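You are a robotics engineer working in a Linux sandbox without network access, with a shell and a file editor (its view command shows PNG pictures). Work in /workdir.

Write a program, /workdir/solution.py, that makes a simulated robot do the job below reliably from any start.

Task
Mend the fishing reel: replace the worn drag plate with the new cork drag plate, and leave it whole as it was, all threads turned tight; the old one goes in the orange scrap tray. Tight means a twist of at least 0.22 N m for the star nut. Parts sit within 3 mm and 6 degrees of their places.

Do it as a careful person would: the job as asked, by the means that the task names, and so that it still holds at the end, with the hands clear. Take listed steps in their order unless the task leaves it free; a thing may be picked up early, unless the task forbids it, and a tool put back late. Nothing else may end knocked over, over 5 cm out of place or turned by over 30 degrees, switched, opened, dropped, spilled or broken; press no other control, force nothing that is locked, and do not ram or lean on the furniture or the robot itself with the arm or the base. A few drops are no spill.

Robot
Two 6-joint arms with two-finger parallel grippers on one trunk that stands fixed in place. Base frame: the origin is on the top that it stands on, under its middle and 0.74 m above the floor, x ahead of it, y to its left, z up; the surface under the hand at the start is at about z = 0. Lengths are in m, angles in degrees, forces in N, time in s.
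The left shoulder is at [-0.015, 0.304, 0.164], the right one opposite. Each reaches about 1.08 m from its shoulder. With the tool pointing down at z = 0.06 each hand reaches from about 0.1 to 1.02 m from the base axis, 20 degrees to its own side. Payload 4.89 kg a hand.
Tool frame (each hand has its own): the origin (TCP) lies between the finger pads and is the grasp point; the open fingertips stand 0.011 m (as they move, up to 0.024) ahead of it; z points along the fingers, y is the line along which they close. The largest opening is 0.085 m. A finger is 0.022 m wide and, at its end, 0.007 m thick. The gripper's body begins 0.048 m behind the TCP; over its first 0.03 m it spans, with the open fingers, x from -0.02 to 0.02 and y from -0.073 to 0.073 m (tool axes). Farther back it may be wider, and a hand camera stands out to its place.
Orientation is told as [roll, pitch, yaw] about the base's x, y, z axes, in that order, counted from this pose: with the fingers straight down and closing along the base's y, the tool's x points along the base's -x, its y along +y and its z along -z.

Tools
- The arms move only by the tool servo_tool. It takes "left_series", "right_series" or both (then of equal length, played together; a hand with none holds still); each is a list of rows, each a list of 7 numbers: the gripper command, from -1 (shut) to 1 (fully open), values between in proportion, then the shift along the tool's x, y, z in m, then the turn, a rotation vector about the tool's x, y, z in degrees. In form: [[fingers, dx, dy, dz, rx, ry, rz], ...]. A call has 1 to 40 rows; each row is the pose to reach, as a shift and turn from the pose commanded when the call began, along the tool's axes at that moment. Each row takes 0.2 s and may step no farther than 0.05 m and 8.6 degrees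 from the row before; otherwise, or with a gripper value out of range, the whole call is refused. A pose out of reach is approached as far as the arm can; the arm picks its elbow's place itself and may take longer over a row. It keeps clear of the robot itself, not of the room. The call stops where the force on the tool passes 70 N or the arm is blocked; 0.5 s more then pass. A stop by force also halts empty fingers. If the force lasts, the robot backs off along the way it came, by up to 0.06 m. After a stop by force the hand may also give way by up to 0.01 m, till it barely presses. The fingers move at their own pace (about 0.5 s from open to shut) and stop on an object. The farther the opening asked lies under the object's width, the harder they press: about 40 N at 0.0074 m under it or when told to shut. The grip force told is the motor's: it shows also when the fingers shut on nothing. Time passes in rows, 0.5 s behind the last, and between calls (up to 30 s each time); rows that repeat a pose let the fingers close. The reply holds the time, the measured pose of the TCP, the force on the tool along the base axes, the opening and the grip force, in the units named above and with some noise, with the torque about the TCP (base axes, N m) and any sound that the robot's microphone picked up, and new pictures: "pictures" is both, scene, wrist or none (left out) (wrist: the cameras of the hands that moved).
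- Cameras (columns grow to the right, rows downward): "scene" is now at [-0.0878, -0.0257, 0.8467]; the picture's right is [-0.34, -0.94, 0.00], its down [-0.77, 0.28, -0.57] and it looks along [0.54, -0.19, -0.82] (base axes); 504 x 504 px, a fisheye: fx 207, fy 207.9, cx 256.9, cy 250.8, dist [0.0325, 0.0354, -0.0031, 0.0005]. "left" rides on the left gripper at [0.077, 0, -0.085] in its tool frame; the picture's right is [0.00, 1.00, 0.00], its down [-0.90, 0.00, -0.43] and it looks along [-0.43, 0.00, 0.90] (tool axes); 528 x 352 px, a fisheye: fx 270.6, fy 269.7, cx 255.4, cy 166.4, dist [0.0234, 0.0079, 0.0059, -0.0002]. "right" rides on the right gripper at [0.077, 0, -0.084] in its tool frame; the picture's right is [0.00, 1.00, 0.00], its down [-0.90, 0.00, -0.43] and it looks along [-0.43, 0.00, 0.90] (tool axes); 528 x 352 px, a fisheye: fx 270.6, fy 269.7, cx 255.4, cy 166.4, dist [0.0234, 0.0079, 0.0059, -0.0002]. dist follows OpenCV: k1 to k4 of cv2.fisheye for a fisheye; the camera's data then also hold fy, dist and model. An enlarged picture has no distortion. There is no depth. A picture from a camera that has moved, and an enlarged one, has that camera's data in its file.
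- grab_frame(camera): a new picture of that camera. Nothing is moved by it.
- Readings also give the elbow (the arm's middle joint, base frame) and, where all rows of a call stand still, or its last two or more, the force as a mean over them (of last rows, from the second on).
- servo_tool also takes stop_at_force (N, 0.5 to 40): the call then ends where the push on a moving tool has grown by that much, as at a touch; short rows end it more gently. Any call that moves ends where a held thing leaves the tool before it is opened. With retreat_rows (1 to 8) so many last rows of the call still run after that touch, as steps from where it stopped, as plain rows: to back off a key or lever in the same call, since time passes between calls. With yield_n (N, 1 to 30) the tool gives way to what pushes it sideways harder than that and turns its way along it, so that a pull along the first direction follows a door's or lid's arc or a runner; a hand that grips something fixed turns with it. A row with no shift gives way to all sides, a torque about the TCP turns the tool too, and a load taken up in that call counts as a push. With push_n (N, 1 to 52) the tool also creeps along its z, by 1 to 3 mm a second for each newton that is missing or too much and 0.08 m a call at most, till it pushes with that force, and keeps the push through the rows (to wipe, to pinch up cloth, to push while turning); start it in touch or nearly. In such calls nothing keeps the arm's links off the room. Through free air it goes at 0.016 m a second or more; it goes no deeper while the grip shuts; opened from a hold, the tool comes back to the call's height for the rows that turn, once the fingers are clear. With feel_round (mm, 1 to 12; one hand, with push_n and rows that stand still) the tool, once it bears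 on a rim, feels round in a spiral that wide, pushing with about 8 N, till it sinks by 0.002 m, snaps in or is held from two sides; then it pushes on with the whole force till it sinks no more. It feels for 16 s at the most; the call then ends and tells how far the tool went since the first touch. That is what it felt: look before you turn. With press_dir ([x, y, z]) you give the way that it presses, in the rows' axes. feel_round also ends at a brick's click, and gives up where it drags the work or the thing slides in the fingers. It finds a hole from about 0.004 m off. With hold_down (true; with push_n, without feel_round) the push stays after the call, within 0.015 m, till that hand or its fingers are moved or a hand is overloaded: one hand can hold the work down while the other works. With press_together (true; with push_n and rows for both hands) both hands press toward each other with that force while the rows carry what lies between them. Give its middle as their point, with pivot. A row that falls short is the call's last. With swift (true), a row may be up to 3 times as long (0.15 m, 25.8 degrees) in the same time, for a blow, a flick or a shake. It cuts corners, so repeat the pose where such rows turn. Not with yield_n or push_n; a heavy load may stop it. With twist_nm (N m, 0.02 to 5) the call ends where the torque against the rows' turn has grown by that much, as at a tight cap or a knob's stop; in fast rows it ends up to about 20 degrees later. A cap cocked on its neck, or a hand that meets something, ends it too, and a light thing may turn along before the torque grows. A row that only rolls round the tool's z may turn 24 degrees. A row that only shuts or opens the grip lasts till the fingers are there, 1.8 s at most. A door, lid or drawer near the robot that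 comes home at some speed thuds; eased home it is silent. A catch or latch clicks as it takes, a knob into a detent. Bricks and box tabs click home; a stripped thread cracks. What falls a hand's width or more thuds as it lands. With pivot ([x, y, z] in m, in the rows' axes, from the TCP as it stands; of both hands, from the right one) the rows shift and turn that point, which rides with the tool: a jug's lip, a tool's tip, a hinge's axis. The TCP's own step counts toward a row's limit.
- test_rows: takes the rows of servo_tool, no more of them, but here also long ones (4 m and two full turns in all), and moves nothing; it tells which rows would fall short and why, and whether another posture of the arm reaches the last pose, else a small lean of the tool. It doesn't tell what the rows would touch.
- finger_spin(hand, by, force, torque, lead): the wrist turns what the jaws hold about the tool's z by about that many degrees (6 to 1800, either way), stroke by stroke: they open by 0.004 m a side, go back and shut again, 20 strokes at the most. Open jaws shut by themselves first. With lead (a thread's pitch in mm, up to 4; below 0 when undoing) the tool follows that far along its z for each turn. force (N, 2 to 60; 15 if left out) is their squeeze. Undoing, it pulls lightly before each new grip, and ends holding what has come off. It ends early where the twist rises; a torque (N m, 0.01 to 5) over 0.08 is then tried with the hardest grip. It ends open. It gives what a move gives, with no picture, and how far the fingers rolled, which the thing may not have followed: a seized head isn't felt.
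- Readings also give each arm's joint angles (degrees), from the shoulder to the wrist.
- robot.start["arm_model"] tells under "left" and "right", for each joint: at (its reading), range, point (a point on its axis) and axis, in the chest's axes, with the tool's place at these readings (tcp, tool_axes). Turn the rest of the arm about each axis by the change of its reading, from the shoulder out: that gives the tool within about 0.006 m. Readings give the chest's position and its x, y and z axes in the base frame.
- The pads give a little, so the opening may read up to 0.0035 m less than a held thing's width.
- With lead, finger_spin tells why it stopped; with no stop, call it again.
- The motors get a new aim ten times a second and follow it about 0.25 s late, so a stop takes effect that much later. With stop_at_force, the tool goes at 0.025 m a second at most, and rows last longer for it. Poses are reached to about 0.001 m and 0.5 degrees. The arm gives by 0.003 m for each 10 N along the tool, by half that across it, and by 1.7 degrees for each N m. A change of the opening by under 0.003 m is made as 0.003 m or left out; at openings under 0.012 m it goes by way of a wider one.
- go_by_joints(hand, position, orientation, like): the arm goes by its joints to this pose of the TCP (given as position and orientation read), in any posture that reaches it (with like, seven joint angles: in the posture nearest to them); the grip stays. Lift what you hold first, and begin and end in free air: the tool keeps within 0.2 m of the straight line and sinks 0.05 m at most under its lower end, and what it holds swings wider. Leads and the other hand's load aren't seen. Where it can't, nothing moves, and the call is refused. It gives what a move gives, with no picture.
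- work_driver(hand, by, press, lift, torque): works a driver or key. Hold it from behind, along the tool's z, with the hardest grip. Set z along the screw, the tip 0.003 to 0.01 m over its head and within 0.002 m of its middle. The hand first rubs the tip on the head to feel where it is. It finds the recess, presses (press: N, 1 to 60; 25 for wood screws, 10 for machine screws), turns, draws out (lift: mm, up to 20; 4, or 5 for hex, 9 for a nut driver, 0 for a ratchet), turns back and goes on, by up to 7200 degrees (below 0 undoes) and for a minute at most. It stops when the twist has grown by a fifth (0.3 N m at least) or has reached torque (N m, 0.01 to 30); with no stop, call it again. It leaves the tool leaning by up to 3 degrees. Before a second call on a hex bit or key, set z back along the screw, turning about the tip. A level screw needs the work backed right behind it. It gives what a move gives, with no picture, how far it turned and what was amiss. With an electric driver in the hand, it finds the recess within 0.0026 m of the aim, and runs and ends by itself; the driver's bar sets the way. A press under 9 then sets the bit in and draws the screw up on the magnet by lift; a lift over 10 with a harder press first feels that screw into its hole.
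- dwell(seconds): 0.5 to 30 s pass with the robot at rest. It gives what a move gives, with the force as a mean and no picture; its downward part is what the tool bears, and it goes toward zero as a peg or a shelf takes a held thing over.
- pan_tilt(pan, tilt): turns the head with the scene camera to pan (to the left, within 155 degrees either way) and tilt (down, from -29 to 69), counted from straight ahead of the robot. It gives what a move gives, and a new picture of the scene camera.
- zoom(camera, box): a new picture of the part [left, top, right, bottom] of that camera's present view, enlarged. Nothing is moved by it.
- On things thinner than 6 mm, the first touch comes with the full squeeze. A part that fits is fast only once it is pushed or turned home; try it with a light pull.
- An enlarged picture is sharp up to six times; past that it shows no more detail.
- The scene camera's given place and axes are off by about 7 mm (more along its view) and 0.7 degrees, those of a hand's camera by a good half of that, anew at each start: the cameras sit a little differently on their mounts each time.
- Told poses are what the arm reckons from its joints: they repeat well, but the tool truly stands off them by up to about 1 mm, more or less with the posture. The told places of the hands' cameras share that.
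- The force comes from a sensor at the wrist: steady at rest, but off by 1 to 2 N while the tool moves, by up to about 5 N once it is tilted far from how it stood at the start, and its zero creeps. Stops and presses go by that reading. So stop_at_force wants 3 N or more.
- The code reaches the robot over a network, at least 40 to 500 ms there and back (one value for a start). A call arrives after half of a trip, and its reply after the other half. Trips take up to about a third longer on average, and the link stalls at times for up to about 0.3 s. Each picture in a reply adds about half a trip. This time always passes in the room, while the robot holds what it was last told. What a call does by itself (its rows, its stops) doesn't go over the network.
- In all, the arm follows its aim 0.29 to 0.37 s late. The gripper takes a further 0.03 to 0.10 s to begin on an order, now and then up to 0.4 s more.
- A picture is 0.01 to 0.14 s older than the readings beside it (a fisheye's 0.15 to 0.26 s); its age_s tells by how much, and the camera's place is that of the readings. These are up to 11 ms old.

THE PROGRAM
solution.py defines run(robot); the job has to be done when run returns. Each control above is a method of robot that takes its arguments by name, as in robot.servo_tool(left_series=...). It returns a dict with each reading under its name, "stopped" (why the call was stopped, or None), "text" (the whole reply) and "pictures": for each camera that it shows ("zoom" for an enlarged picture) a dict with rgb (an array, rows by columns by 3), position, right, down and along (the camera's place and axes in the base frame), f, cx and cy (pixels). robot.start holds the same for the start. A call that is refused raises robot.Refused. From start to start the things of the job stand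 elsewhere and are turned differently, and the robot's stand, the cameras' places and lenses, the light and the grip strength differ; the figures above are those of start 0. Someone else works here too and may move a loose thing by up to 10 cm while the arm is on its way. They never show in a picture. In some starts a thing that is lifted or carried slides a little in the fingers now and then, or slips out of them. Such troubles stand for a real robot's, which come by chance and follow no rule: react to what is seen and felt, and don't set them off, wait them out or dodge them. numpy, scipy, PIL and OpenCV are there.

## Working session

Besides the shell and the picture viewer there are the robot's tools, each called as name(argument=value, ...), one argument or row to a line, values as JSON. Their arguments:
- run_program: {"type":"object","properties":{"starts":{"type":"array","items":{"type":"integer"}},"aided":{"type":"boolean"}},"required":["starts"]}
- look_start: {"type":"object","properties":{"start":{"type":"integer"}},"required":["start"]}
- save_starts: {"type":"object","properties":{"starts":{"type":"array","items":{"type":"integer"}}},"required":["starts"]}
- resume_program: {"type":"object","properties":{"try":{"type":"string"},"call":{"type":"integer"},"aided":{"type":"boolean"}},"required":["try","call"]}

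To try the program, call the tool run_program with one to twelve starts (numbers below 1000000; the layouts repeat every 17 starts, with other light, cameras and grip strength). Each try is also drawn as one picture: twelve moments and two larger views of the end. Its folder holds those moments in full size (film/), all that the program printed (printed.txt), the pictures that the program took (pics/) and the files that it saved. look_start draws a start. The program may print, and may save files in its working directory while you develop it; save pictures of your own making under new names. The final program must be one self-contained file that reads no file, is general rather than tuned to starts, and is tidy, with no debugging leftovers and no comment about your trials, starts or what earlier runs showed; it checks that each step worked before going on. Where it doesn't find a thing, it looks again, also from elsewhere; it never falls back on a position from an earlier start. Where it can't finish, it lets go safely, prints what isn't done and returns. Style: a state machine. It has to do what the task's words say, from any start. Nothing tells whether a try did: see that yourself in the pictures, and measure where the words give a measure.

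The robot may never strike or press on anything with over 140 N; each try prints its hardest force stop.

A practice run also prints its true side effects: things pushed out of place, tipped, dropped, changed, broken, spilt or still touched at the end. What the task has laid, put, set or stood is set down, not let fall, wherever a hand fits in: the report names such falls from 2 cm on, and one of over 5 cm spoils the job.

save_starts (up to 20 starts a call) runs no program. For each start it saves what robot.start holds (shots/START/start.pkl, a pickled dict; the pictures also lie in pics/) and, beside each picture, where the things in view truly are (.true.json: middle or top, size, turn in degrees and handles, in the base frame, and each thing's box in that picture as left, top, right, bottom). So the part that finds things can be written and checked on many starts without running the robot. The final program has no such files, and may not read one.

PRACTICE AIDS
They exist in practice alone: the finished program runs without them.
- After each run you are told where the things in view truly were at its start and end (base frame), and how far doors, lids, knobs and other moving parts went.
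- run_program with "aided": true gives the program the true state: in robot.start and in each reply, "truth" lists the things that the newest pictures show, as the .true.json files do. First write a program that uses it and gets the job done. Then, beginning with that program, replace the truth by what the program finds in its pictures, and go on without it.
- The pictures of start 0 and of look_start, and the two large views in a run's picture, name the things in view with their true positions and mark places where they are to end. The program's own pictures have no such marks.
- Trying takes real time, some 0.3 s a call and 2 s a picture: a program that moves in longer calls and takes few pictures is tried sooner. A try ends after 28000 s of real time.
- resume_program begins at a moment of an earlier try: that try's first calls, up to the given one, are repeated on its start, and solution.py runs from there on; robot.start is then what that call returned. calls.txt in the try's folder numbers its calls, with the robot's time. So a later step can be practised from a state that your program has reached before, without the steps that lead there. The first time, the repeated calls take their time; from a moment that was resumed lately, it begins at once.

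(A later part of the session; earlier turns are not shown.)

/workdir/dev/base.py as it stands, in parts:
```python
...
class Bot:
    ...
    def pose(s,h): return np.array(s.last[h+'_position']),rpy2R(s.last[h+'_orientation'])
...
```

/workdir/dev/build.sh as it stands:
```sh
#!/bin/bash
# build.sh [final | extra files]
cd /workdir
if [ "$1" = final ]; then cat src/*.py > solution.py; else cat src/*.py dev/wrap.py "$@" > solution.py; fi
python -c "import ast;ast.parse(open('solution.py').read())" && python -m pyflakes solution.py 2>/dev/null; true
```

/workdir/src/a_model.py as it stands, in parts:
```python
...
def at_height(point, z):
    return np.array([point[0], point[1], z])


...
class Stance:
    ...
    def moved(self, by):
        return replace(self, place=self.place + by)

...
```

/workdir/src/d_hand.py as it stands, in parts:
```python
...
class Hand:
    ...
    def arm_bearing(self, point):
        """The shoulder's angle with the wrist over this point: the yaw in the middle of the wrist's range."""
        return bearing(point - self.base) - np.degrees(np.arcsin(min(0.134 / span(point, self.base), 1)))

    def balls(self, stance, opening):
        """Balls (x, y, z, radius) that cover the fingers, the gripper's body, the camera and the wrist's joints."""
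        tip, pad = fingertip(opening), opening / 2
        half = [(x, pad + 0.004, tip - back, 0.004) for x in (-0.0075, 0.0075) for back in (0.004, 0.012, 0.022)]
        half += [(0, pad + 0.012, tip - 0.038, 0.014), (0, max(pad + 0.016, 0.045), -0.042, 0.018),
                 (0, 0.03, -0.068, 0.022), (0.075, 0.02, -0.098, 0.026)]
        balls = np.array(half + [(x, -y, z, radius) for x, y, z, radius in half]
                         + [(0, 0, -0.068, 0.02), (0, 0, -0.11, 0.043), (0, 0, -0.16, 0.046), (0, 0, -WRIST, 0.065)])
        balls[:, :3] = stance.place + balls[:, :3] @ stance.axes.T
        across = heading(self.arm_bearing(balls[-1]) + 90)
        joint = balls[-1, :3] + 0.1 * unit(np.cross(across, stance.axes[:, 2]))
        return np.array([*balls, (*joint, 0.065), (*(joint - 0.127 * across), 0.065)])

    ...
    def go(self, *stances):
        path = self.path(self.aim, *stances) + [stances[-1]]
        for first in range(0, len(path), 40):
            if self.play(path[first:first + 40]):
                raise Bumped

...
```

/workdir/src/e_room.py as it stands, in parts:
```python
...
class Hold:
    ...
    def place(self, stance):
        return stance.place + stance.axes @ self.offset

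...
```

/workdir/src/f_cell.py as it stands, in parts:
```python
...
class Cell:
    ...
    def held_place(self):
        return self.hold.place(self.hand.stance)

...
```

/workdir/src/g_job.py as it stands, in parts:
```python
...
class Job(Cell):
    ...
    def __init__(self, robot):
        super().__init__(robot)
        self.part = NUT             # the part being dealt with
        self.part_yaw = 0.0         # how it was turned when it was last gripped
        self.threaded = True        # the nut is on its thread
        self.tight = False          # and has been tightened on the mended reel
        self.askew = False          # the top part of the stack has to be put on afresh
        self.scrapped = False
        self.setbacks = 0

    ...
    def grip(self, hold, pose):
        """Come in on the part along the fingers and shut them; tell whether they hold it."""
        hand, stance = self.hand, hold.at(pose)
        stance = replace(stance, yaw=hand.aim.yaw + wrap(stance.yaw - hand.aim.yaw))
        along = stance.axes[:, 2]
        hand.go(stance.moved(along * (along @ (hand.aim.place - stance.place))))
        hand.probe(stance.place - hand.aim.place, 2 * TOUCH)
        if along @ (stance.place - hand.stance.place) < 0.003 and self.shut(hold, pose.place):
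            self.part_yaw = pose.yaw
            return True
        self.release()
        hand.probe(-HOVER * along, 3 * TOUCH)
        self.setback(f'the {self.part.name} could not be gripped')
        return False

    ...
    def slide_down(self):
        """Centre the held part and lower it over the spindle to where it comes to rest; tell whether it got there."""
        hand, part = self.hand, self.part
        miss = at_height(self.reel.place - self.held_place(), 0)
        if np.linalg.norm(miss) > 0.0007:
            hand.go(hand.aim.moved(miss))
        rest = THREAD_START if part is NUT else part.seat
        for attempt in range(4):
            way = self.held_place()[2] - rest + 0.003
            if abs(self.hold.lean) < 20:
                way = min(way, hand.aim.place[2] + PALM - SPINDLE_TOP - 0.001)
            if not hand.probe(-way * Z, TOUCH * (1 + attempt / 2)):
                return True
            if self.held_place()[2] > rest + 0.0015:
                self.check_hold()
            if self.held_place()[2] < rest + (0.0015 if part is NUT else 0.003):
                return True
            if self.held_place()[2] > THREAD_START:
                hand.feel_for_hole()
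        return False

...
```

```bash
cd /workdir && python - <<'E'
import re
p='src/d_hand.py'; s=open(p).read()
s=s.replace("self.arm_bearing(balls[-1]) + 90","self.arm_bearing(balls[-1, :3]) + 90")
open(p,'w').write(s)
E
dev/build.sh
```

```text
(no output)
```

run_program(
  starts=[0],
)

```text
start 0: the program ran to its end; ended at 460 s after 250 calls; force stops 0; side effects: none; picture: runs/023_start0/film.png
truly, at the start (base frame, m): new cork drag plate middle [0.234, -0.204, 0.005], turned 114.0 degrees; reel spool middle [0.18, -0.102, 0.072], turned -45.0 degrees; brass collar middle [0.18, -0.102, 0.097], turned -45.0 degrees; star nut middle [0.18, -0.102, 0.109], turned -45.0 degrees; scrap top [0.364, -0.412, 0.004], turned -47.0 degrees; reel leaflet middle [0.37, 0.003, 0.133], turned -47.0 degrees; blue fishing line spool middle [0.742, -0.191, 0.011], turned -45.0 degrees; orange scrap tray middle [0.364, -0.412, 0.01], turned -47.0 degrees
truly, at the end (base frame, m): new cork drag plate middle [0.181, -0.102, 0.045], turned 142.0 degrees; reel spool middle [0.18, -0.103, 0.072], turned -45.0 degrees; brass collar middle [0.18, -0.102, 0.097], turned -45.0 degrees; star nut middle [0.18, -0.102, 0.109], turned -148.0 degrees; worn drag plate middle [0.365, -0.413, 0.009], turned -152.0 degrees; scrap top [0.364, -0.412, 0.004], turned -47.0 degrees; reel leaflet middle [0.37, 0.003, 0.133], turned -47.0 degrees
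Done: the cork plate is in, the star nut is tight and the worn plate lies in the tray.
t=460 calls=250 setbacks=0
```

```bash
cd /workdir && cut -c1-190 runs/023_start0/log.txt | grep -v 'turn_nut\|regrip_nut' | head -150
```

```text
== survey star nut call 0
1 3.4 survey/go 0  [452.8 -510.2 377.5] [0.0, 0.0, 0.0] F [0.0, -0.1, -0.1] T [0.01, 0.01, 0.0] w85.2 f0 j-32  
2 4.6 survey 0 {'pan': -20, 'tilt': 58} [452.8 -510.2 377.5] [0.0, 0.0, 0.0] F [0.0, 0.0, 0.1] T [0.0, 0.01, 0.0] w85.2 f0 j-32  
4 7.3 survey/go 7  [359.8 -360.4 330.0] [-0.2, 24.9, 0.1] F [-0.5, 0.4, 1.7] T [-0.02, -0.17, 0.02] w85.2 f0 j-10  
6 10.0 survey/go 8  [269.9 -200.0 329.8] [0.2, 20.0, 45.1] F [0.4, 0.7, 1.4] T [-0.04, -0.03, 0.03] w85.2 f0 j-18  
   likely1 cork plate 2 [234.0 -206.0 4.5] [250.0 -58.0 4.5] [322.0 -70.0 74.5] [254.0 -242.0 94.5] [254.0 -102.0 74.5]
   see2 survey/see_lying/see cork plate OK [235.9 -205.0 0.0] off [1.9 1.0 0.0] edge [0.82 0.73] col 1.00 yaw 0.0
== calibrate star nut call 8
10 17.1 calibrate/travel/go 7  [179.4 -113.2 210.0] [0.1, 0.0, 44.9] F [0.0, 0.1, 0.2] T [-0.01, 0.0, 0.01] w85.2 f0 j-0  
11 18.3 calibrate/rest 0 {'seconds': 0.5} [179.5 -113.3 210.1] [0.1, 0.0, 44.9] F [-0.2, 0.0, 0.3] T [0.01, -0.03, 0.0] w85.2 f0 j-0  
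14 22.8 calibrate/travel/go 16  [180.2 -113.1 145.3] [0.0, 0.1, -75.5] F [0.1, 0.4, 1.0] T [-0.06, 0.04, 0.02] w85.2 f0 j120  
15 24.0 calibrate/rest 0 {'seconds': 0.5} [180.2 -113.1 145.3] [0.0, 0.1, -75.5] F [0.0, 0.4, 1.0] T [-0.06, 0.02, 0.02] w85.2 f0 j120  
18 29.2 calibrate/travel/go 19  [179.6 -113.3 149.7] [-0.1, 20.0, 44.5] F [-0.5, 0.9, 1.2] T [-0.09, -0.15, 0.04] w85.2 f0 j0  
19 30.4 calibrate/rest 0 {'seconds': 0.5} [179.6 -113.4 149.6] [-0.1, 20.0, 44.5] F [-0.6, 0.7, 1.2] T [-0.07, -0.15, 0.04] w85.2 f0 j0  
22 35.5 calibrate/travel/go 19  [180.2 -113.4 144.6] [-0.1, -0.1, 164.6] F [-0.2, 0.3, 0.8] T [-0.05, -0.04, 0.0] w85.2 f0 j-120  
23 36.7 calibrate/rest 0 {'seconds': 0.5} [180.2 -113.4 144.6] [0.0, 0.0, 164.6] F [-0.2, 0.2, 1.0] T [-0.05, -0.03, 0.0] w85.2 f0 j-120  
   mount [2.5 -0.5 -4.0] [-0.08  0.07 -0.06] [180.4 -102.8 0.0] 315.18 misfit 0.129
   mount [2.4 -0.2 -4.0] [-0.15  0.05 -0.06] [180.4 -102.8 0.0] 315.22 misfit 0.130
== unscrew star nut call 24
25 39.8 unscrew/grip_on_spindle/release/set_fingers 1  [180.2 -113.4 144.6] [0.0, 0.0, 164.6] F [-0.2, 0.4, 0.9] T [-0.05, -0.05, 0.0] w62.0 f0 j-120  
28 48.1 unscrew/grip_on_spindle/approach/travel/go 35  [180.8 -103.2 156.7] [0.0, -0.1, -104.7] F [-0.4, 0.4, -0.2] T [-0.06, -0.07, 0.01] w62.0 f0 j151  
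   see3 unscrew/grip_on_spindle/see_on_spindle/see star nut OK [180.4 -102.8 103.5] off [0.0 0.0 -3.5] edge [0.77 0.59] col 1.00 yaw 15.4
30 49.8 unscrew/grip_on_spindle/grip/go 2  [180.8 -103.2 156.7] [0.0, -0.1, -104.7] F [-0.4, 0.5, -0.2] T [-0.07, -0.07, 0.01] w62.0 f0 j151  
31 52.5 unscrew/grip_on_spindle/grip/probe 9 {'stop_at_force': 8.0} [180.8 -103.0 126.3] [0.0, -0.1, -104.7] F [-0.2, 0.0, 0.7] T [0.0, -0.03, 0.01] w62.0 f0 j151  
32 54.5 unscrew/grip_on_spindle/grip/shut/set_fingers 1  [180.5 -102.8 126.5] [0.1, 0.0, -104.7] F [0.8, 1.0, 0.5] T [-0.03, 0.09, -0.03] w43.9 f39 j151  
59 118.4 unscrew/probe 3 {'stop_at_force': 4.0} [180.4 -102.7 133.0] [0.1, 0.0, -149.3] F [-0.3, 0.0, -0.1] T [-0.01, -0.02, -0.03] w43.9 f40 j-165 stopped in row 3 (right hand): the force o
65 131.3 unscrew/probe 3 {'stop_at_force': 4.0} [180.5 -102.9 133.9] [-0.2, 0.1, -149.0] F [0.0, -0.3, 0.2] T [0.0, 0.01, -0.02] w43.9 f40 j-165 stopped in row 3 (right hand): the force on t
71 144.7 unscrew/probe 3 {'stop_at_force': 4.0} [180.3 -102.9 139.2] [-0.1, -0.1, -149.3] F [-0.1, 0.0, -0.2] T [0.0, -0.02, -0.03] w43.9 f39 j-165  
== lift_off star nut call 71
72 146.4 lift_off/draw_off/probe 4 {'stop_at_force': 4.0} [180.1 -102.8 150.5] [-0.1, -0.1, -149.3] F [0.4, 0.2, 0.1] T [-0.02, 0.05, -0.03] w43.9 f40 j-165  
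   see4 lift_off/check_hold star nut OK [181.8 -101.7 127.1] off [1.6 1.1 0.0] edge [0.68 0.6 ] col 1.00 yaw 30.7
   see5 lift_off/check_hold star nut OK [179.0 -103.3 122.8] off [-1.1 -0.6 -4.3] edge [0.67 0.64] col 1.00 yaw 30.6
74 148.6 lift_off/draw_off/probe 3 {'stop_at_force': 4.0} [180.0 -102.8 155.0] [-0.1, -0.1, -149.3] F [-0.2, -0.3, -0.5] T [0.06, -0.04, 0.0] w43.9 f40 j-165  
== park star nut call 74
76 152.2 park/set_down/travel/go 12  [320.4 -181.0 57.6] [-0.1, 0.0, 149.8] F [0.0, 1.0, 0.6] T [-0.14, -0.02, 0.0] w43.6 f39 j-130  
77 155.2 park/set_down/probe 11 {'stop_at_force': 4.0} [320.5 -180.8 22.5] [-0.1, 0.0, 149.9] F [0.5, 0.5, 1.5] T [-0.06, 0.03, 0.01] w43.6 f40 j-130 stopped in row 11 (right hand): the forc
78 156.5 park/set_down/release/set_fingers 1  [320.5 -180.8 22.5] [-0.1, 0.0, 149.9] F [0.2, 0.6, 0.8] T [-0.07, 0.02, 0.01] w62.8 f0 j-130  
79 157.8 park/set_down/rise/go 2  [320.7 -180.9 52.3] [-0.1, 0.0, 149.9] F [-0.2, -0.1, 0.0] T [-0.01, -0.03, -0.03] w62.8 f0 j-130  
   see6 park/look_again/see_lying/see star nut OK [321.1 -180.8 0.0] off [1.5 -0.7 0.0] edge [0.8 0.6] col 1.00 yaw 30.3
== take_off collar call 80
81 159.4 take_off/grip_on_spindle/release/set_fingers 1  [320.7 -180.9 52.2] [-0.1, 0.0, 149.9] F [0.0, 0.0, -0.1] T [-0.01, 0.0, -0.03] w40.8 f0 j-130  
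84 162.1 take_off/grip_on_spindle/approach/travel/go 7  [180.1 -103.0 146.9] [0.0, 0.0, -179.9] F [-0.1, -0.3, 0.1] T [0.06, -0.02, 0.01] w40.8 f0 j-134  
   see7 take_off/grip_on_spindle/see_on_spindle/see collar OK [180.5 -102.9 91.6] off [0.2 -0.1 -3.4] edge [0.59 0.56] col 0.81 yaw 0.0
86 163.6 take_off/grip_on_spindle/grip/go 1  [180.1 -102.9 146.8] [-0.1, -0.1, -180.0] F [-0.2, -0.3, 0.2] T [0.05, -0.06, 0.02] w40.8 f0 j-134  
87 166.3 take_off/grip_on_spindle/grip/probe 9 {'stop_at_force': 8.0} [180.5 -102.5 116.6] [-0.1, 0.0, -180.0] F [-0.2, 0.1, 0.3] T [-0.02, -0.02, 0.02] w40.8 f0 j-134  
88 167.6 take_off/grip_on_spindle/grip/shut/set_fingers 1  [180.5 -102.5 116.6] [-0.1, 0.0, -180.0] F [-0.5, 0.3, 0.3] T [-0.02, -0.06, 0.01] w22.0 f40 j-134  
== lift_off collar call 88
89 170.6 lift_off/draw_off/probe 11 {'stop_at_force': 12.0} [179.7 -103.2 153.4] [-0.1, -0.1, -180.0] F [0.3, 0.2, -0.1] T [-0.02, 0.02, -0.03] w22.0 f40 j-134  
   see8 lift_off/check_hold collar OK [179.6 -103.2 127.8] off [0.0 -0.0 0.0] edge [0.62 0.6 ] col 1.00 yaw 0.0
== park collar call 90
92 174.3 park/set_down/travel/go 10  [299.8 -250.1 55.4] [-0.2, 0.0, 135.1] F [0.0, 0.6, 0.4] T [-0.11, 0.01, -0.02] w22.0 f40 j-127  
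93 177.0 park/set_down/probe 11 {'stop_at_force': 4.0} [300.0 -249.9 25.4] [-0.2, 0.0, 135.1] F [0.4, 0.5, 1.0] T [-0.06, 0.02, 0.01] w22.0 f40 j-127 stopped in row 10 (right hand): the forc
94 178.3 park/set_down/release/set_fingers 1  [300.0 -249.9 25.3] [-0.2, 0.0, 135.1] F [0.3, 0.5, 0.2] T [-0.08, 0.04, -0.01] w39.6 f0 j-127  
95 179.6 park/set_down/rise/go 2  [299.3 -250.3 55.4] [-0.2, 0.0, 135.1] F [0.0, -0.3, 0.1] T [0.04, 0.01, -0.03] w39.6 f0 j-127  
   see9 park/look_again/see_lying/see collar OK [299.9 -249.7 0.0] off [-0.1 0.2 0.0] edge [0.82 0.67] col 1.00 yaw 0.0
== take_off spool call 96
97 181.0 take_off/grip_on_spindle/release/set_fingers 1  [299.3 -250.2 55.5] [-0.2, 0.0, 135.1] F [0.0, -0.1, 0.2] T [0.01, 0.0, -0.03] w49.7 f0 j-127  
100 183.8 take_off/grip_on_spindle/approach/travel/go 8  [180.2 -102.3 134.1] [0.0, 0.0, 135.1] F [0.3, -0.2, 0.3] T [0.03, 0.03, -0.02] w49.7 f0 j-89  
   see10 take_off/grip_on_spindle/see_on_spindle/see spool OK [180.6 -103.0 49.5] off [0.2 -0.2 -3.5] edge [0.51 0.33 0.59] col 0.88 yaw 135.2
102 185.4 take_off/grip_on_spindle/grip/go 1  [180.3 -102.5 134.0] [0.0, 0.0, 135.1] F [0.2, -0.1, 0.4] T [0.01, 0.01, -0.03] w49.7 f0 j-89  
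103 188.1 take_off/grip_on_spindle/grip/probe 9 {'stop_at_force': 8.0} [180.2 -102.8 103.7] [0.0, 0.0, 135.1] F [-0.1, 0.1, 0.4] T [-0.01, -0.02, 0.01] w49.7 f0 j-89  
104 190.0 take_off/grip_on_spindle/grip/shut/set_fingers 1  [180.2 -102.9 103.8] [-0.1, 0.0, 135.1] F [0.1, 0.1, 0.5] T [-0.02, 0.02, 0.01] w32.0 f40 j-89  
== lift_off spool call 104
105 195.1 lift_off/draw_off/probe 21 {'stop_at_force': 12.0} [179.8 -102.7 182.4] [0.0, 0.0, 135.1] F [-0.1, 0.1, -1.4] T [-0.02, -0.03, -0.02] w32.0 f39 j-89  
   see11 lift_off/check_hold spool OK [180.2 -103.0 127.6] off [0.4 -0.3 0.0] edge [0.86 0.52 0.54] col 0.79 yaw 135.1
== park spool call 106
108 199.4 park/set_down/travel/go 14  [449.7 -309.7 85.0] [-0.1, 0.2, 90.0] F [0.2, 0.6, -1.2] T [-0.08, 0.02, 0.01] w32.0 f39 j-93  
109 202.2 park/set_down/probe 11 {'stop_at_force': 4.0} [449.6 -309.7 55.3] [-0.1, 0.2, 90.1] F [0.5, -0.1, -0.6] T [0.0, 0.08, 0.01] w32.0 f40 j-94 stopped in row 10 (right hand): the force
110 203.4 park/set_down/release/set_fingers 1  [449.7 -309.7 55.5] [-0.1, 0.2, 90.1] F [0.3, -0.3, 1.2] T [0.03, 0.03, 0.0] w50.4 f0 j-94  
111 204.7 park/set_down/rise/go 2  [449.2 -309.8 85.0] [-0.1, 0.2, 90.1] F [0.0, 0.3, 0.0] T [-0.04, 0.03, -0.01] w50.4 f0 j-94  
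   see12 park/look_again/see_lying/see spool OK [449.7 -310.3 0.0] off [-0.1 0.2 0.0] edge [0.84 0.5  0.62] col 0.90 yaw 90.2
== take_off worn plate call 112
114 207.4 take_off/measure_tray/viewpoints/face/travel/go 6  [368.3 -369.1 191.4] [-0.1, 20.0, 89.9] F [0.2, 1.1, 0.1] T [-0.17, 0.01, -0.02] w50.4 f0 j-90  
116 209.0 take_off/grip_on_spindle/release/set_fingers 1  [368.3 -369.0 191.2] [-0.1, 20.0, 89.9] F [0.1, 1.2, 0.3] T [-0.17, 0.0, -0.03] w70.5 f0 j-90  
119 212.9 take_off/grip_on_spindle/approach/travel/go 13  [163.0 -103.1 91.8] [-0.2, 25.0, -179.9] F [1.6, -0.9, 0.1] T [0.1, 0.2, 0.04] w70.5 f0 j-118  
   see13 take_off/grip_on_spindle/see_on_spindle/see worn plate OK [180.3 -103.0 38.0] off [-0.1 -0.2 -6.0] edge [0.68] col 0.98 yaw 0.0
121 214.4 take_off/grip_on_spindle/grip/go 1  [163.1 -103.1 91.7] [-0.1, 25.0, -179.9] F [1.4, -0.6, -0.1] T [0.07, 0.17, 0.03] w70.5 f0 j-118  
122 217.0 take_off/grip_on_spindle/grip/probe 9 {'stop_at_force': 8.0} [176.0 -102.8 64.0] [-0.1, 25.0, -179.9] F [1.0, -0.8, -0.6] T [0.1, 0.08, 0.05] w70.5 f0 j-120  
123 219.2 take_off/grip_on_spindle/grip/shut/set_fingers 1  [175.9 -102.7 64.4] [-0.2, 25.1, -180.0] F [0.4, -0.8, -0.1] T [0.09, 0.04, 0.04] w52.0 f40 j-120  
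== lift_off worn plate call 123
124 224.7 lift_off/draw_off/probe 23 {'stop_at_force': 12.0} [176.0 -103.1 152.0] [-0.2, 25.1, -180.0] F [0.5, -0.6, -1.1] T [0.06, 0.05, -0.01] w52.0 f40 j-120  
   see14 lift_off/check_hold worn plate OK [181.4 -103.0 127.6] off [0.9 0.0 0.0] edge [0.65] col 1.00 yaw 0.0
== scrap worn plate call 125
127 229.4 scrap/set_down/travel/go 16  [365.7 -407.9 57.7] [0.2, 25.1, 75.0] F [0.4, 1.6, 0.8] T [-0.14, 0.01, 0.02] w50.8 f37 j-78  
128 231.9 scrap/set_down/probe 11 {'stop_at_force': 4.0} [365.4 -408.1 31.3] [0.2, 25.1, 75.0] F [0.3, 1.5, 1.0] T [-0.14, -0.02, 0.02] w50.8 f37 j-78 stopped in row 9 (right hand): the forc
129 233.2 scrap/set_down/release/set_fingers 1  [365.4 -408.1 31.6] [0.2, 25.1, 75.0] F [0.0, 1.7, 1.6] T [-0.16, -0.05, 0.03] w69.9 f0 j-78  
130 234.5 scrap/set_down/rise/go 2  [365.2 -408.2 61.5] [0.1, 25.1, 75.0] F [0.6, 1.4, 0.9] T [-0.2, 0.06, -0.05] w69.9 f0 j-78  
   see15 scrap/look_again/see_lying/see worn plate OK [364.1 -413.4 4.0] off [0.2 -0.1 0.0] edge [0.49] col 1.00 yaw 0.0
133 236.9 scrap/measure_tray/viewpoints/face/travel/go 5  [365.5 -370.0 192.0] [-0.1, 20.1, 89.8] F [0.3, 1.4, 0.5] T [-0.19, 0.0, 0.0] w69.9 f0 j-90  
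== fetch cork plate call 134
137 242.2 fetch/approach/travel/go 17  [235.7 -205.7 52.0] [0.1, -0.2, -15.0] F [0.4, -0.5, 0.4] T [0.09, 0.02, 0.0] w69.9 f0 j37  
   see16 fetch/look_again/see_lying/see cork plate OK [233.5 -204.2 0.0] off [-2.4 0.8 0.0] edge [0.74 0.71] col 1.00 yaw 0.0
139 243.9 fetch/grip/go 2  [232.8 -204.8 52.2] [0.1, -0.1, -15.0] F [0.5, -0.2, 0.5] T [0.06, 0.05, -0.02] w69.9 f0 j37  
140 246.5 fetch/grip/probe 9 {'stop_at_force': 8.0} [233.0 -204.7 22.1] [0.1, -0.1, -15.0] F [-0.1, 0.1, 1.1] T [0.01, -0.03, 0.01] w69.9 f0 j37  
141 248.5 fetch/grip/shut/set_fingers 1  [232.9 -204.8 22.3] [0.1, -0.1, -15.0] F [0.0, -0.3, 0.7] T [0.05, -0.02, -0.03] w51.6 f40 j37  
142 249.8 fetch/go 2  [232.5 -205.0 42.2] [0.1, -0.1, -15.0] F [0.2, 0.3, -0.5] T [-0.04, 0.03, -0.04] w51.6 f40 j37  
   see17 fetch/check_hold cork plate OK [232.8 -204.9 19.9] off [-0.1 0.1 0.0] edge [0.62 0.52] col 1.00 yaw 0.0
== put_on cork plate call 143
145 253.0 put_on/travel/go 9  [180.0 -103.1 149.8] [0.0, 0.0, 14.9] F [0.2, -0.2, 0.0] T [0.02, 0.04, 0.0] w51.6 f40 j31  
   see18 put_on/check_hold cork plate OK [180.4 -103.0 127.5] off [0.2 -0.1 0.0] edge [0.69 0.42] col 1.00 yaw 0.0
147 258.6 put_on/slide_down/probe 22 {'stop_at_force': 4.0} [180.3 -103.0 67.4] [0.0, 0.0, 14.9] F [0.0, 0.5, 0.3] T [-0.04, -0.01, 0.02] w51.6 f40 j31  
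148 260.3 put_on/release/set_fingers 1  [180.3 -103.0 67.3] [0.0, 0.0, 14.9] F [-0.1, 0.5, 0.8] T [-0.06, -0.03, 0.01] w70.5 f0 j31  
149 261.6 put_on/rise/go 2  [180.2 -102.9 98.2] [0.0, 0.0, 14.9] F [0.1, 0.4, 0.7] T [-0.05, 0.0, 0.01] w70.5 f0 j31  
== check_seat cork plate call 149
   see19 check_seat/see_on_spindle/see cork plate OK [180.3 -102.8 40.1] off [-0.1 -0.0 -3.9] edge [0.32 0.65] col 1.00 yaw 0.0
== fetch spool call 150
151 263.2 fetch/release/set_fingers 1  [180.1 -102.9 98.0] [0.0, 0.0, 14.9] F [-0.1, 0.4, 0.5] T [-0.06, -0.02, 0.0] w50.4 f0 j31  
154 266.9 fetch/approach/travel/go 12  [449.0 -311.5 84.5] [0.2, 0.0, 89.9] F [-0.2, 0.1, 0.2] T [-0.03, -0.02, 0.01] w50.4 f0 j-94  
   see20 fetch/look_again/see_lying/see spool OK [450.0 -310.3 0.0] off [0.3 0.0 0.0] edge [0.85 0.55 0.59] col 0.92 yaw 90.1
156 268.5 fetch/grip/go 1  [448.8 -311.3 84.5] [0.2, 0.0, 89.9] F [-0.2, 0.2, 0.2] T [-0.04, -0.01, 0.01] w50.4 f0 j-94  
157 271.1 fetch/grip/probe 9 {'stop_at_force': 8.0} [448.9 -311.1 54.7] [0.2, 0.0, 89.9] F [-0.2, -0.1, 1.0] T [0.02, -0.05, 0.0] w50.4 f0 j-94  
158 273.1 fetch/grip/shut/set_fingers 1  [448.9 -311.1 54.8] [0.1, 0.0, 89.9] F [0.3, 0.2, 0.9] T [-0.01, -0.06, 0.03] w32.0 f39 j-94  
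159 274.4 fetch/go 2  [448.5 -311.2 74.0] [0.2, 0.0, 89.9] F [0.2, 0.0, -1.6] T [0.01, 0.02, -0.03] w32.0 f40 j-94  
   see21 fetch/check_hold spool OK [448.5 -310.1 19.2] off [0.2 0.3 0.0] edge [0.82 0.53 0.55] col 0.79 yaw 90.3
== put_on spool call 160
162 278.8 put_on/travel/go 15  [180.5 -104.4 182.5] [0.2, -0.1, 134.7] F [0.7, 0.0, -1.2] T [0.03, 0.11, -0.01] w32.0 f40 j-89  
   see22 put_on/check_hold spool OK [179.4 -103.3 127.7] off [-0.2 0.3 0.0] edge [0.88 0.51 0.46] col 0.77 yaw 135.0
164 280.4 put_on/slide_down/go 2  [182.1 -103.3 182.7] [0.2, -0.1, 134.7] F [0.0, 0.0, -1.0] T [0.02, -0.01, -0.01] w32.0 f40 j-89  
165 282.4 put_on/slide_down/probe 22 {'stop_at_force': 4.0} [182.2 -103.2 168.4] [0.1, -0.1, 134.7] F [0.1, 0.0, -1.8] T [0.01, -0.01, -0.01] w32.0 f40 j-89 stopped in row 6 (right hand): th
   see23 put_on/slide_down/check_hold spool OK [181.2 -102.1 113.6] off [0.0 -0.1 0.0] edge [0.87 0.52 0.47] col 0.79 yaw 135.0
167 293.9 put_on/slide_down/feel_for_hole 2 {'push_n': 8, 'feel_round': 4, 'press_dir': [0.0, 0.0, 0.9999999999999999]} [181.0 -104.2 103.5] [-0.1, -0.2, 134.6] F [-0.3, -0.2, -1.2] T [0.03,
168 295.1 put_on/slide_down/probe 2 {'stop_at_force': 6.0} [181.2 -104.2 103.8] [-0.1, -0.2, 134.6] F [-0.3, 0.0, -1.4] T [0.01, -0.05, 0.0] w32.0 f39 j-89 stopped in row 2 (right hand): the
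169 296.8 put_on/release/set_fingers 1  [181.2 -104.2 103.5] [-0.1, -0.2, 134.6] F [0.0, -0.3, 0.6] T [0.05, 0.01, 0.0] w50.4 f0 j-89  
170 298.0 put_on/rise/go 2  [180.9 -104.3 133.8] [-0.1, -0.2, 134.6] F [0.3, 0.8, -0.3] T [-0.1, 0.02, -0.03] w50.4 f0 j-89  
== check_seat spool call 170
   see24 check_seat/see_on_spindle/see spool OK [180.3 -103.4 49.2] off [-0.1 -0.6 -3.8] edge [0.5  0.39 0.6 ] col 0.88 yaw 134.9
== fetch collar call 171
172 299.8 fetch/release/set_fingers 1  [180.9 -104.3 134.0] [-0.1, -0.2, 134.6] F [0.1, 0.9, -0.2] T [-0.11, -0.02, -0.02] w40.4 f0 j-89  
175 304.5 fetch/approach/travel/go 17  [300.7 -249.8 55.3] [0.4, 0.0, 15.2] F [0.2, 0.9, 0.4] T [-0.12, 0.02, -0.01] w40.4 f0 j-7  
   see25 fetch/look_again/see_lying/see collar OK [300.3 -249.8 0.0] off [0.4 -0.1 0.0] edge [0.83 0.73] col 1.00 yaw 0.0
177 306.1 fetch/grip/go 2  [300.7 -249.7 55.4] [0.3, 0.0, 15.3] F [0.0, 0.9, 0.5] T [-0.12, -0.01, -0.02] w40.4 f0 j-7  
178 308.8 fetch/grip/probe 9 {'stop_at_force': 8.0} [300.7 -249.5 25.8] [0.3, 0.0, 15.3] F [0.3, 0.7, 0.3] T [-0.08, 0.04, -0.02] w40.4 f0 j-7  
179 310.1 fetch/grip/shut/set_fingers 1  [300.7 -249.4 25.8] [-0.1, 0.3, 15.3] F [0.3, 0.1, 0.5] T [-0.03, 0.02, -0.01] w21.6 f40 j-7  
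180 311.3 fetch/go 2  [300.3 -249.3 45.9] [-0.1, 0.0, 15.3] F [0.0, 0.2, -0.1] T [-0.02, 0.0, -0.03] w21.6 f40 j-7  
   see26 fetch/check_hold collar OK [299.8 -249.5 20.1] off [-0.2 -0.1 0.0] edge [0.73 0.62] col 1.00 yaw 0.0
== put_on collar call 181
183 315.0 put_on/travel/go 11  [180.5 -102.1 153.4] [-0.2, 0.2, 59.9] F [0.7, -0.2, 0.5] T [0.03, 0.06, -0.02] w21.6 f40 j-14  
   see27 put_on/check_hold collar OK [180.3 -102.6 127.6] off [0.0 0.1 0.0] edge [0.59 0.6 ] col 1.00 yaw 0.0
185 318.4 put_on/slide_down/probe 11 {'stop_at_force': 4.0} [180.9 -102.1 116.8] [-0.1, -0.2, 59.9] F [1.0, 0.6, 1.4] T [-0.06, 0.1, 0.02] w21.6 f40 j-14 stopped in row 11 (right hand): the 
186 319.6 put_on/release/set_fingers 1  [180.8 -102.1 116.7] [-0.1, -0.2, 59.9] F [0.7, 0.5, 1.0] T [-0.07, 0.08, 0.02] w40.4 f0 j-14  
187 320.9 put_on/rise/go 2  [180.6 -102.3 146.5] [-0.1, -0.2, 59.9] F [0.2, -0.1, -0.2] T [0.01, 0.03, -0.03] w40.4 f0 j-14  
== check_seat collar call 187
   see28 check_seat/see_on_spindle/see collar OK [180.4 -102.8 91.8] off [0.0 0.0 -3.2] edge [0.41 0.6 ] col 0.81 yaw 0.0
== fetch star nut call 188
189 322.6 fetch/release/set_fingers 1  [180.6 -102.2 146.4] [-0.1, -0.2, 59.9] F [0.1, -0.2, -0.2] T [0.02, 0.02, -0.03] w62.4 f0 j-14  
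192 325.6 fetch/approach/travel/go 9  [321.2 -180.8 53.7] [-0.1, -0.1, 90.2] F [-0.8, 0.5, 0.8] T [-0.07, -0.14, 0.0] w62.4 f0 j-70  
   see29 fetch/look_again/see_lying/see star nut OK [320.9 -180.7 0.0] off [-0.2 0.1 0.0] edge [0.76 0.48] col 1.00 yaw 30.2
194 327.3 fetch/grip/go 2  [321.2 -180.7 53.8] [-0.2, -0.1, 90.1] F [-0.7, 0.7, 0.5] T [-0.09, -0.12, 0.0] w62.4 f0 j-70  
195 330.0 fetch/grip/probe 9 {'stop_at_force': 8.0} [321.4 -180.7 24.2] [-0.1, -0.1, 90.1] F [-0.1, 0.2, 0.7] T [-0.04, -0.03, 0.01] w62.4 f0 j-70  
196 331.9 fetch/grip/shut/set_fingers 1  [321.5 -180.7 24.2] [-0.1, -0.1, 90.1] F [0.2, 0.5, 0.6] T [-0.08, 0.03, 0.02] w43.9 f40 j-70  
```

View /workdir/runs/023_start0/film.png

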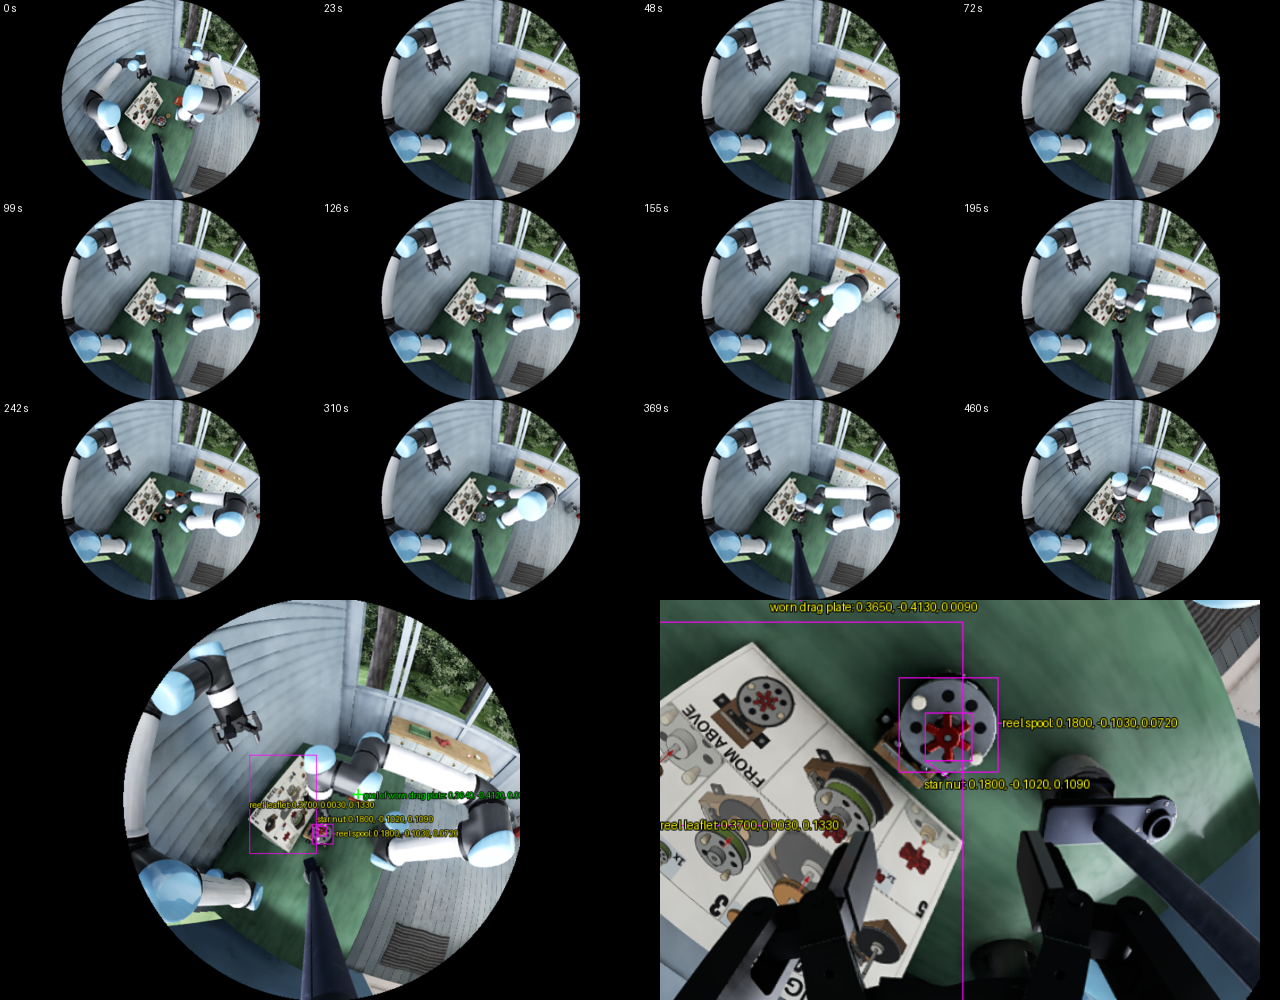

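```bash
cd /workdir && python - <<'E'
p='src/g_job.py'; s=open(p).read()
old="""        miss = at_height(self.reel.place - self.held_place(), 0)
        if np.linalg.norm(miss) > 0.0007:
            hand.go(hand.aim.moved(miss))
"""
new="""        hand.go(hand.aim.moved(at_height(self.reel.place - self.hold.place(hand.aim), 0)))
"""
assert old in s
s=s.replace(old,new)
s=s.replace("        self.part_yaw = 0.0         # how it was turned when it was last gripped\n","").replace("            self.part_yaw = pose.yaw\n","")
open(p,'w').write(s)
E
dev/build.sh
```

```text
(no output)
```

run_program(
  starts=[4,8,2,15,12,13],
)

```text
start 4: the program ran to its end; ended at 519 s after 273 calls; force stops 0; side effects: none; picture: runs/024_start4/film.png
truly, at the start (base frame, m): new cork drag plate middle [0.074, -0.278, 0.005], turned -114.0 degrees; reel spool middle [0.18, -0.102, 0.072], turned -45.0 degrees; brass collar middle [0.18, -0.102, 0.097], turned -45.0 degrees; star nut middle [0.18, -0.102, 0.109], turned -45.0 degrees; scrap top [0.307, -0.201, 0.004], turned -89.0 degrees; reel leaflet middle [0.39, 0.008, 0.133], turned -42.0 degrees; orange scrap tray middle [0.307, -0.201, 0.01], turned -89.0 degrees
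truly, at the end (base frame, m): new cork drag plate middle [0.181, -0.102, 0.045], turned -114.0 degrees; reel spool middle [0.18, -0.102, 0.072], turned 135.0 degrees; brass collar middle [0.18, -0.102, 0.097], turned -90.0 degrees; star nut middle [0.18, -0.102, 0.109], turned 179.0 degrees; worn drag plate middle [0.307, -0.201, 0.009], turned -75.0 degrees; scrap top [0.307, -0.201, 0.004], turned -89.0 degrees; reel leaflet middle [0.39, 0.008, 0.133], turned -42.0 degrees; orange scrap tray middle [0.307, -0.201, 0.01], turned -89.0 degrees
Done: the cork plate is in, the star nut is tight and the worn plate lies in the tray.
t=518 calls=273 setbacks=1 Slipped@fetch:spoo recover:spoo

start 8: the program ran to its end; ended at 493 s after 301 calls; force stops 0; side effects: none; picture: runs/024_start8/film.png
truly, at the start (base frame, m): new cork drag plate middle [0.091, -0.048, 0.005], turned -162.0 degrees; reel spool middle [0.18, -0.102, 0.072], turned -45.0 degrees; brass collar middle [0.18, -0.102, 0.097], turned -45.0 degrees; star nut middle [0.18, -0.102, 0.109], turned -45.0 degrees; scrap top [0.262, -0.331, 0.004], turned 47.0 degrees; reel leaflet middle [0.308, 0.075, 0.133], turned -36.0 degrees; blue fishing line spool middle [0.742, -0.191, 0.011], turned -45.0 degrees; orange scrap tray middle [0.262, -0.331, 0.01], turned 47.0 degrees
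truly, at the end (base frame, m): new cork drag plate middle [0.18, -0.103, 0.045], turned -176.0 degrees; reel spool middle [0.181, -0.103, 0.072], turned -45.0 degrees; brass collar middle [0.181, -0.102, 0.097], turned -35.0 degrees; star nut middle [0.18, -0.102, 0.109], turned 180.0 degrees; worn drag plate middle [0.263, -0.332, 0.009], turned -150.0 degrees; scrap top [0.262, -0.331, 0.004], turned 47.0 degrees; reel leaflet middle [0.308, 0.075, 0.133], turned -36.0 degrees; orange scrap tray middle [0.262, -0.331, 0.01], turned 47.0 degrees
Done: the cork plate is in, the star nut is tight and the worn plate lies in the tray.
t=493 calls=301 setbacks=2 Slipped@lift_off:coll recover:coll

start 2: the program ran to its end; ended at 427 s after 264 calls; force stops 0; side effects: none; picture: runs/024_start2/film.png
truly, at the start (base frame, m): new cork drag plate middle [0.21, -0.312, 0.005], turned -141.0 degrees; reel spool middle [0.251, -0.173, 0.072], turned -45.0 degrees; brass collar middle [0.251, -0.173, 0.097], turned -45.0 degrees; star nut middle [0.251, -0.173, 0.109], turned -45.0 degrees; scrap top [0.45, -0.386, 0.004], turned -51.0 degrees; blue fishing line spool middle [0.813, -0.262, 0.011], turned -45.0 degrees; reel leaflet middle [0.472, 0.055, 0.133], turned -31.0 degrees; orange scrap tray middle [0.45, -0.386, 0.01], turned -51.0 degrees
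truly, at the end (base frame, m): new cork drag plate middle [0.252, -0.173, 0.045], turned -111.0 degrees; reel spool middle [0.251, -0.173, 0.072], turned -45.0 degrees; brass collar middle [0.251, -0.173, 0.097], turned -136.0 degrees; star nut middle [0.251, -0.173, 0.109], turned 147.0 degrees; worn drag plate middle [0.451, -0.387, 0.009], turned -90.0 degrees; scrap top [0.45, -0.386, 0.004], turned -51.0 degrees; reel leaflet middle [0.472, 0.055, 0.133], turned -31.0 degrees; orange scrap tray middle [0.45, -0.386, 0.01], turned -51.0 degrees
Done: the cork plate is in, the star nut is tight and the worn plate lies in the tray.
t=427 calls=264 setbacks=1

start 15: the program ran to its end; ended at 476 s after 247 calls; force stops 0; side effects: none; picture: runs/024_start15/film.png
truly, at the start (base frame, m): new cork drag plate middle [0.374, -0.213, 0.005], turned -74.0 degrees; reel spool middle [0.18, -0.102, 0.072], turned -45.0 degrees; brass collar middle [0.18, -0.102, 0.097], turned -45.0 degrees; star nut middle [0.18, -0.102, 0.109], turned -45.0 degrees; scrap top [0.218, -0.322, 0.004], turned 0.0 degrees; reel leaflet middle [0.421, -0.029, 0.133], turned -47.0 degrees; orange scrap tray middle [0.218, -0.322, 0.01], turned 0.0 degrees
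truly, at the end (base frame, m): new cork drag plate middle [0.181, -0.102, 0.045], turned -47.0 degrees; reel spool middle [0.181, -0.102, 0.072], turned -45.0 degrees; brass collar middle [0.18, -0.102, 0.097], turned -45.0 degrees; star nut middle [0.18, -0.102, 0.109], turned -178.0 degrees; worn drag plate middle [0.217, -0.322, 0.009], turned -72.0 degrees; scrap top [0.218, -0.322, 0.004], turned 0.0 degrees; reel leaflet middle [0.421, -0.029, 0.133], turned -47.0 degrees; orange scrap tray middle [0.218, -0.322, 0.01], turned 0.0 degrees
Done: the cork plate is in, the star nut is tight and the worn plate lies in the tray.
t=476 calls=247 setbacks=0

start 12: the program ran to its end; ended at 517 s after 337 calls; force stops 0; side effects: none; picture: runs/024_start12/film.png
truly, at the start (base frame, m): new cork drag plate middle [0.13, -0.276, 0.005], turned 10.0 degrees; reel spool middle [0.305, -0.15, 0.072], turned -90.0 degrees; brass collar middle [0.305, -0.15, 0.097], turned -90.0 degrees; star nut middle [0.305, -0.15, 0.109], turned -90.0 degrees; scrap top [0.321, -0.354, 0.004], turned -94.0 degrees; reel leaflet middle [0.617, -0.034, 0.133], turned -95.0 degrees; blue fishing line spool middle [0.64, -0.61, 0.011], turned -90.0 degrees; orange scrap tray middle [0.321, -0.354, 0.01], turned -94.0 degrees
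truly, at the end (base frame, m): new cork drag plate middle [0.306, -0.15, 0.045], turned 10.0 degrees; reel spool middle [0.305, -0.15, 0.072], turned -90.0 degrees; brass collar middle [0.305, -0.15, 0.097], turned -147.0 degrees; star nut middle [0.305, -0.15, 0.109], turned 95.0 degrees; worn drag plate middle [0.32, -0.355, 0.009], turned -105.0 degrees; scrap top [0.321, -0.354, 0.004], turned -94.0 degrees; orange scrap tray middle [0.321, -0.354, 0.01], turned -94.0 degrees; reel leaflet middle [0.617, -0.034, 0.133], turned -95.0 degrees
Done: the cork plate is in, the star nut is tight and the worn plate lies in the tray.
t=517 calls=337 setbacks=3 Slipped@fetch:cork recover:cork

start 13: the program ran to its end; ended at 418 s after 275 calls; force stops 0; side effects: none; picture: runs/024_start13/film.png
truly, at the start (base frame, m): new cork drag plate middle [0.282, -0.245, 0.005], turned -86.0 degrees; reel spool middle [0.305, -0.15, 0.072], turned -90.0 degrees; brass collar middle [0.305, -0.15, 0.097], turned -90.0 degrees; star nut middle [0.305, -0.15, 0.109], turned -90.0 degrees; scrap top [0.118, -0.213, 0.004], turned -27.0 degrees; reel leaflet middle [0.647, -0.122, 0.133], turned -85.0 degrees; orange scrap tray middle [0.118, -0.213, 0.01], turned -27.0 degrees
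truly, at the end (base frame, m): new cork drag plate middle [0.305, -0.15, 0.045], turned -71.0 degrees; reel spool middle [0.305, -0.15, 0.072], turned -90.0 degrees; brass collar middle [0.306, -0.15, 0.097], turned -169.0 degrees; star nut middle [0.305, -0.15, 0.109], turned 92.0 degrees; worn drag plate middle [0.119, -0.213, 0.009], turned -75.0 degrees; scrap top [0.118, -0.213, 0.004], turned -27.0 degrees; orange scrap tray middle [0.118, -0.213, 0.01], turned -27.0 degrees; reel leaflet middle [0.647, -0.122, 0.133], turned -85.0 degrees
Done: the cork plate is in, the star nut is tight and the worn plate lies in the tray.
t=418 calls=275 setbacks=1 Slipped@fetch:coll recover:coll
```

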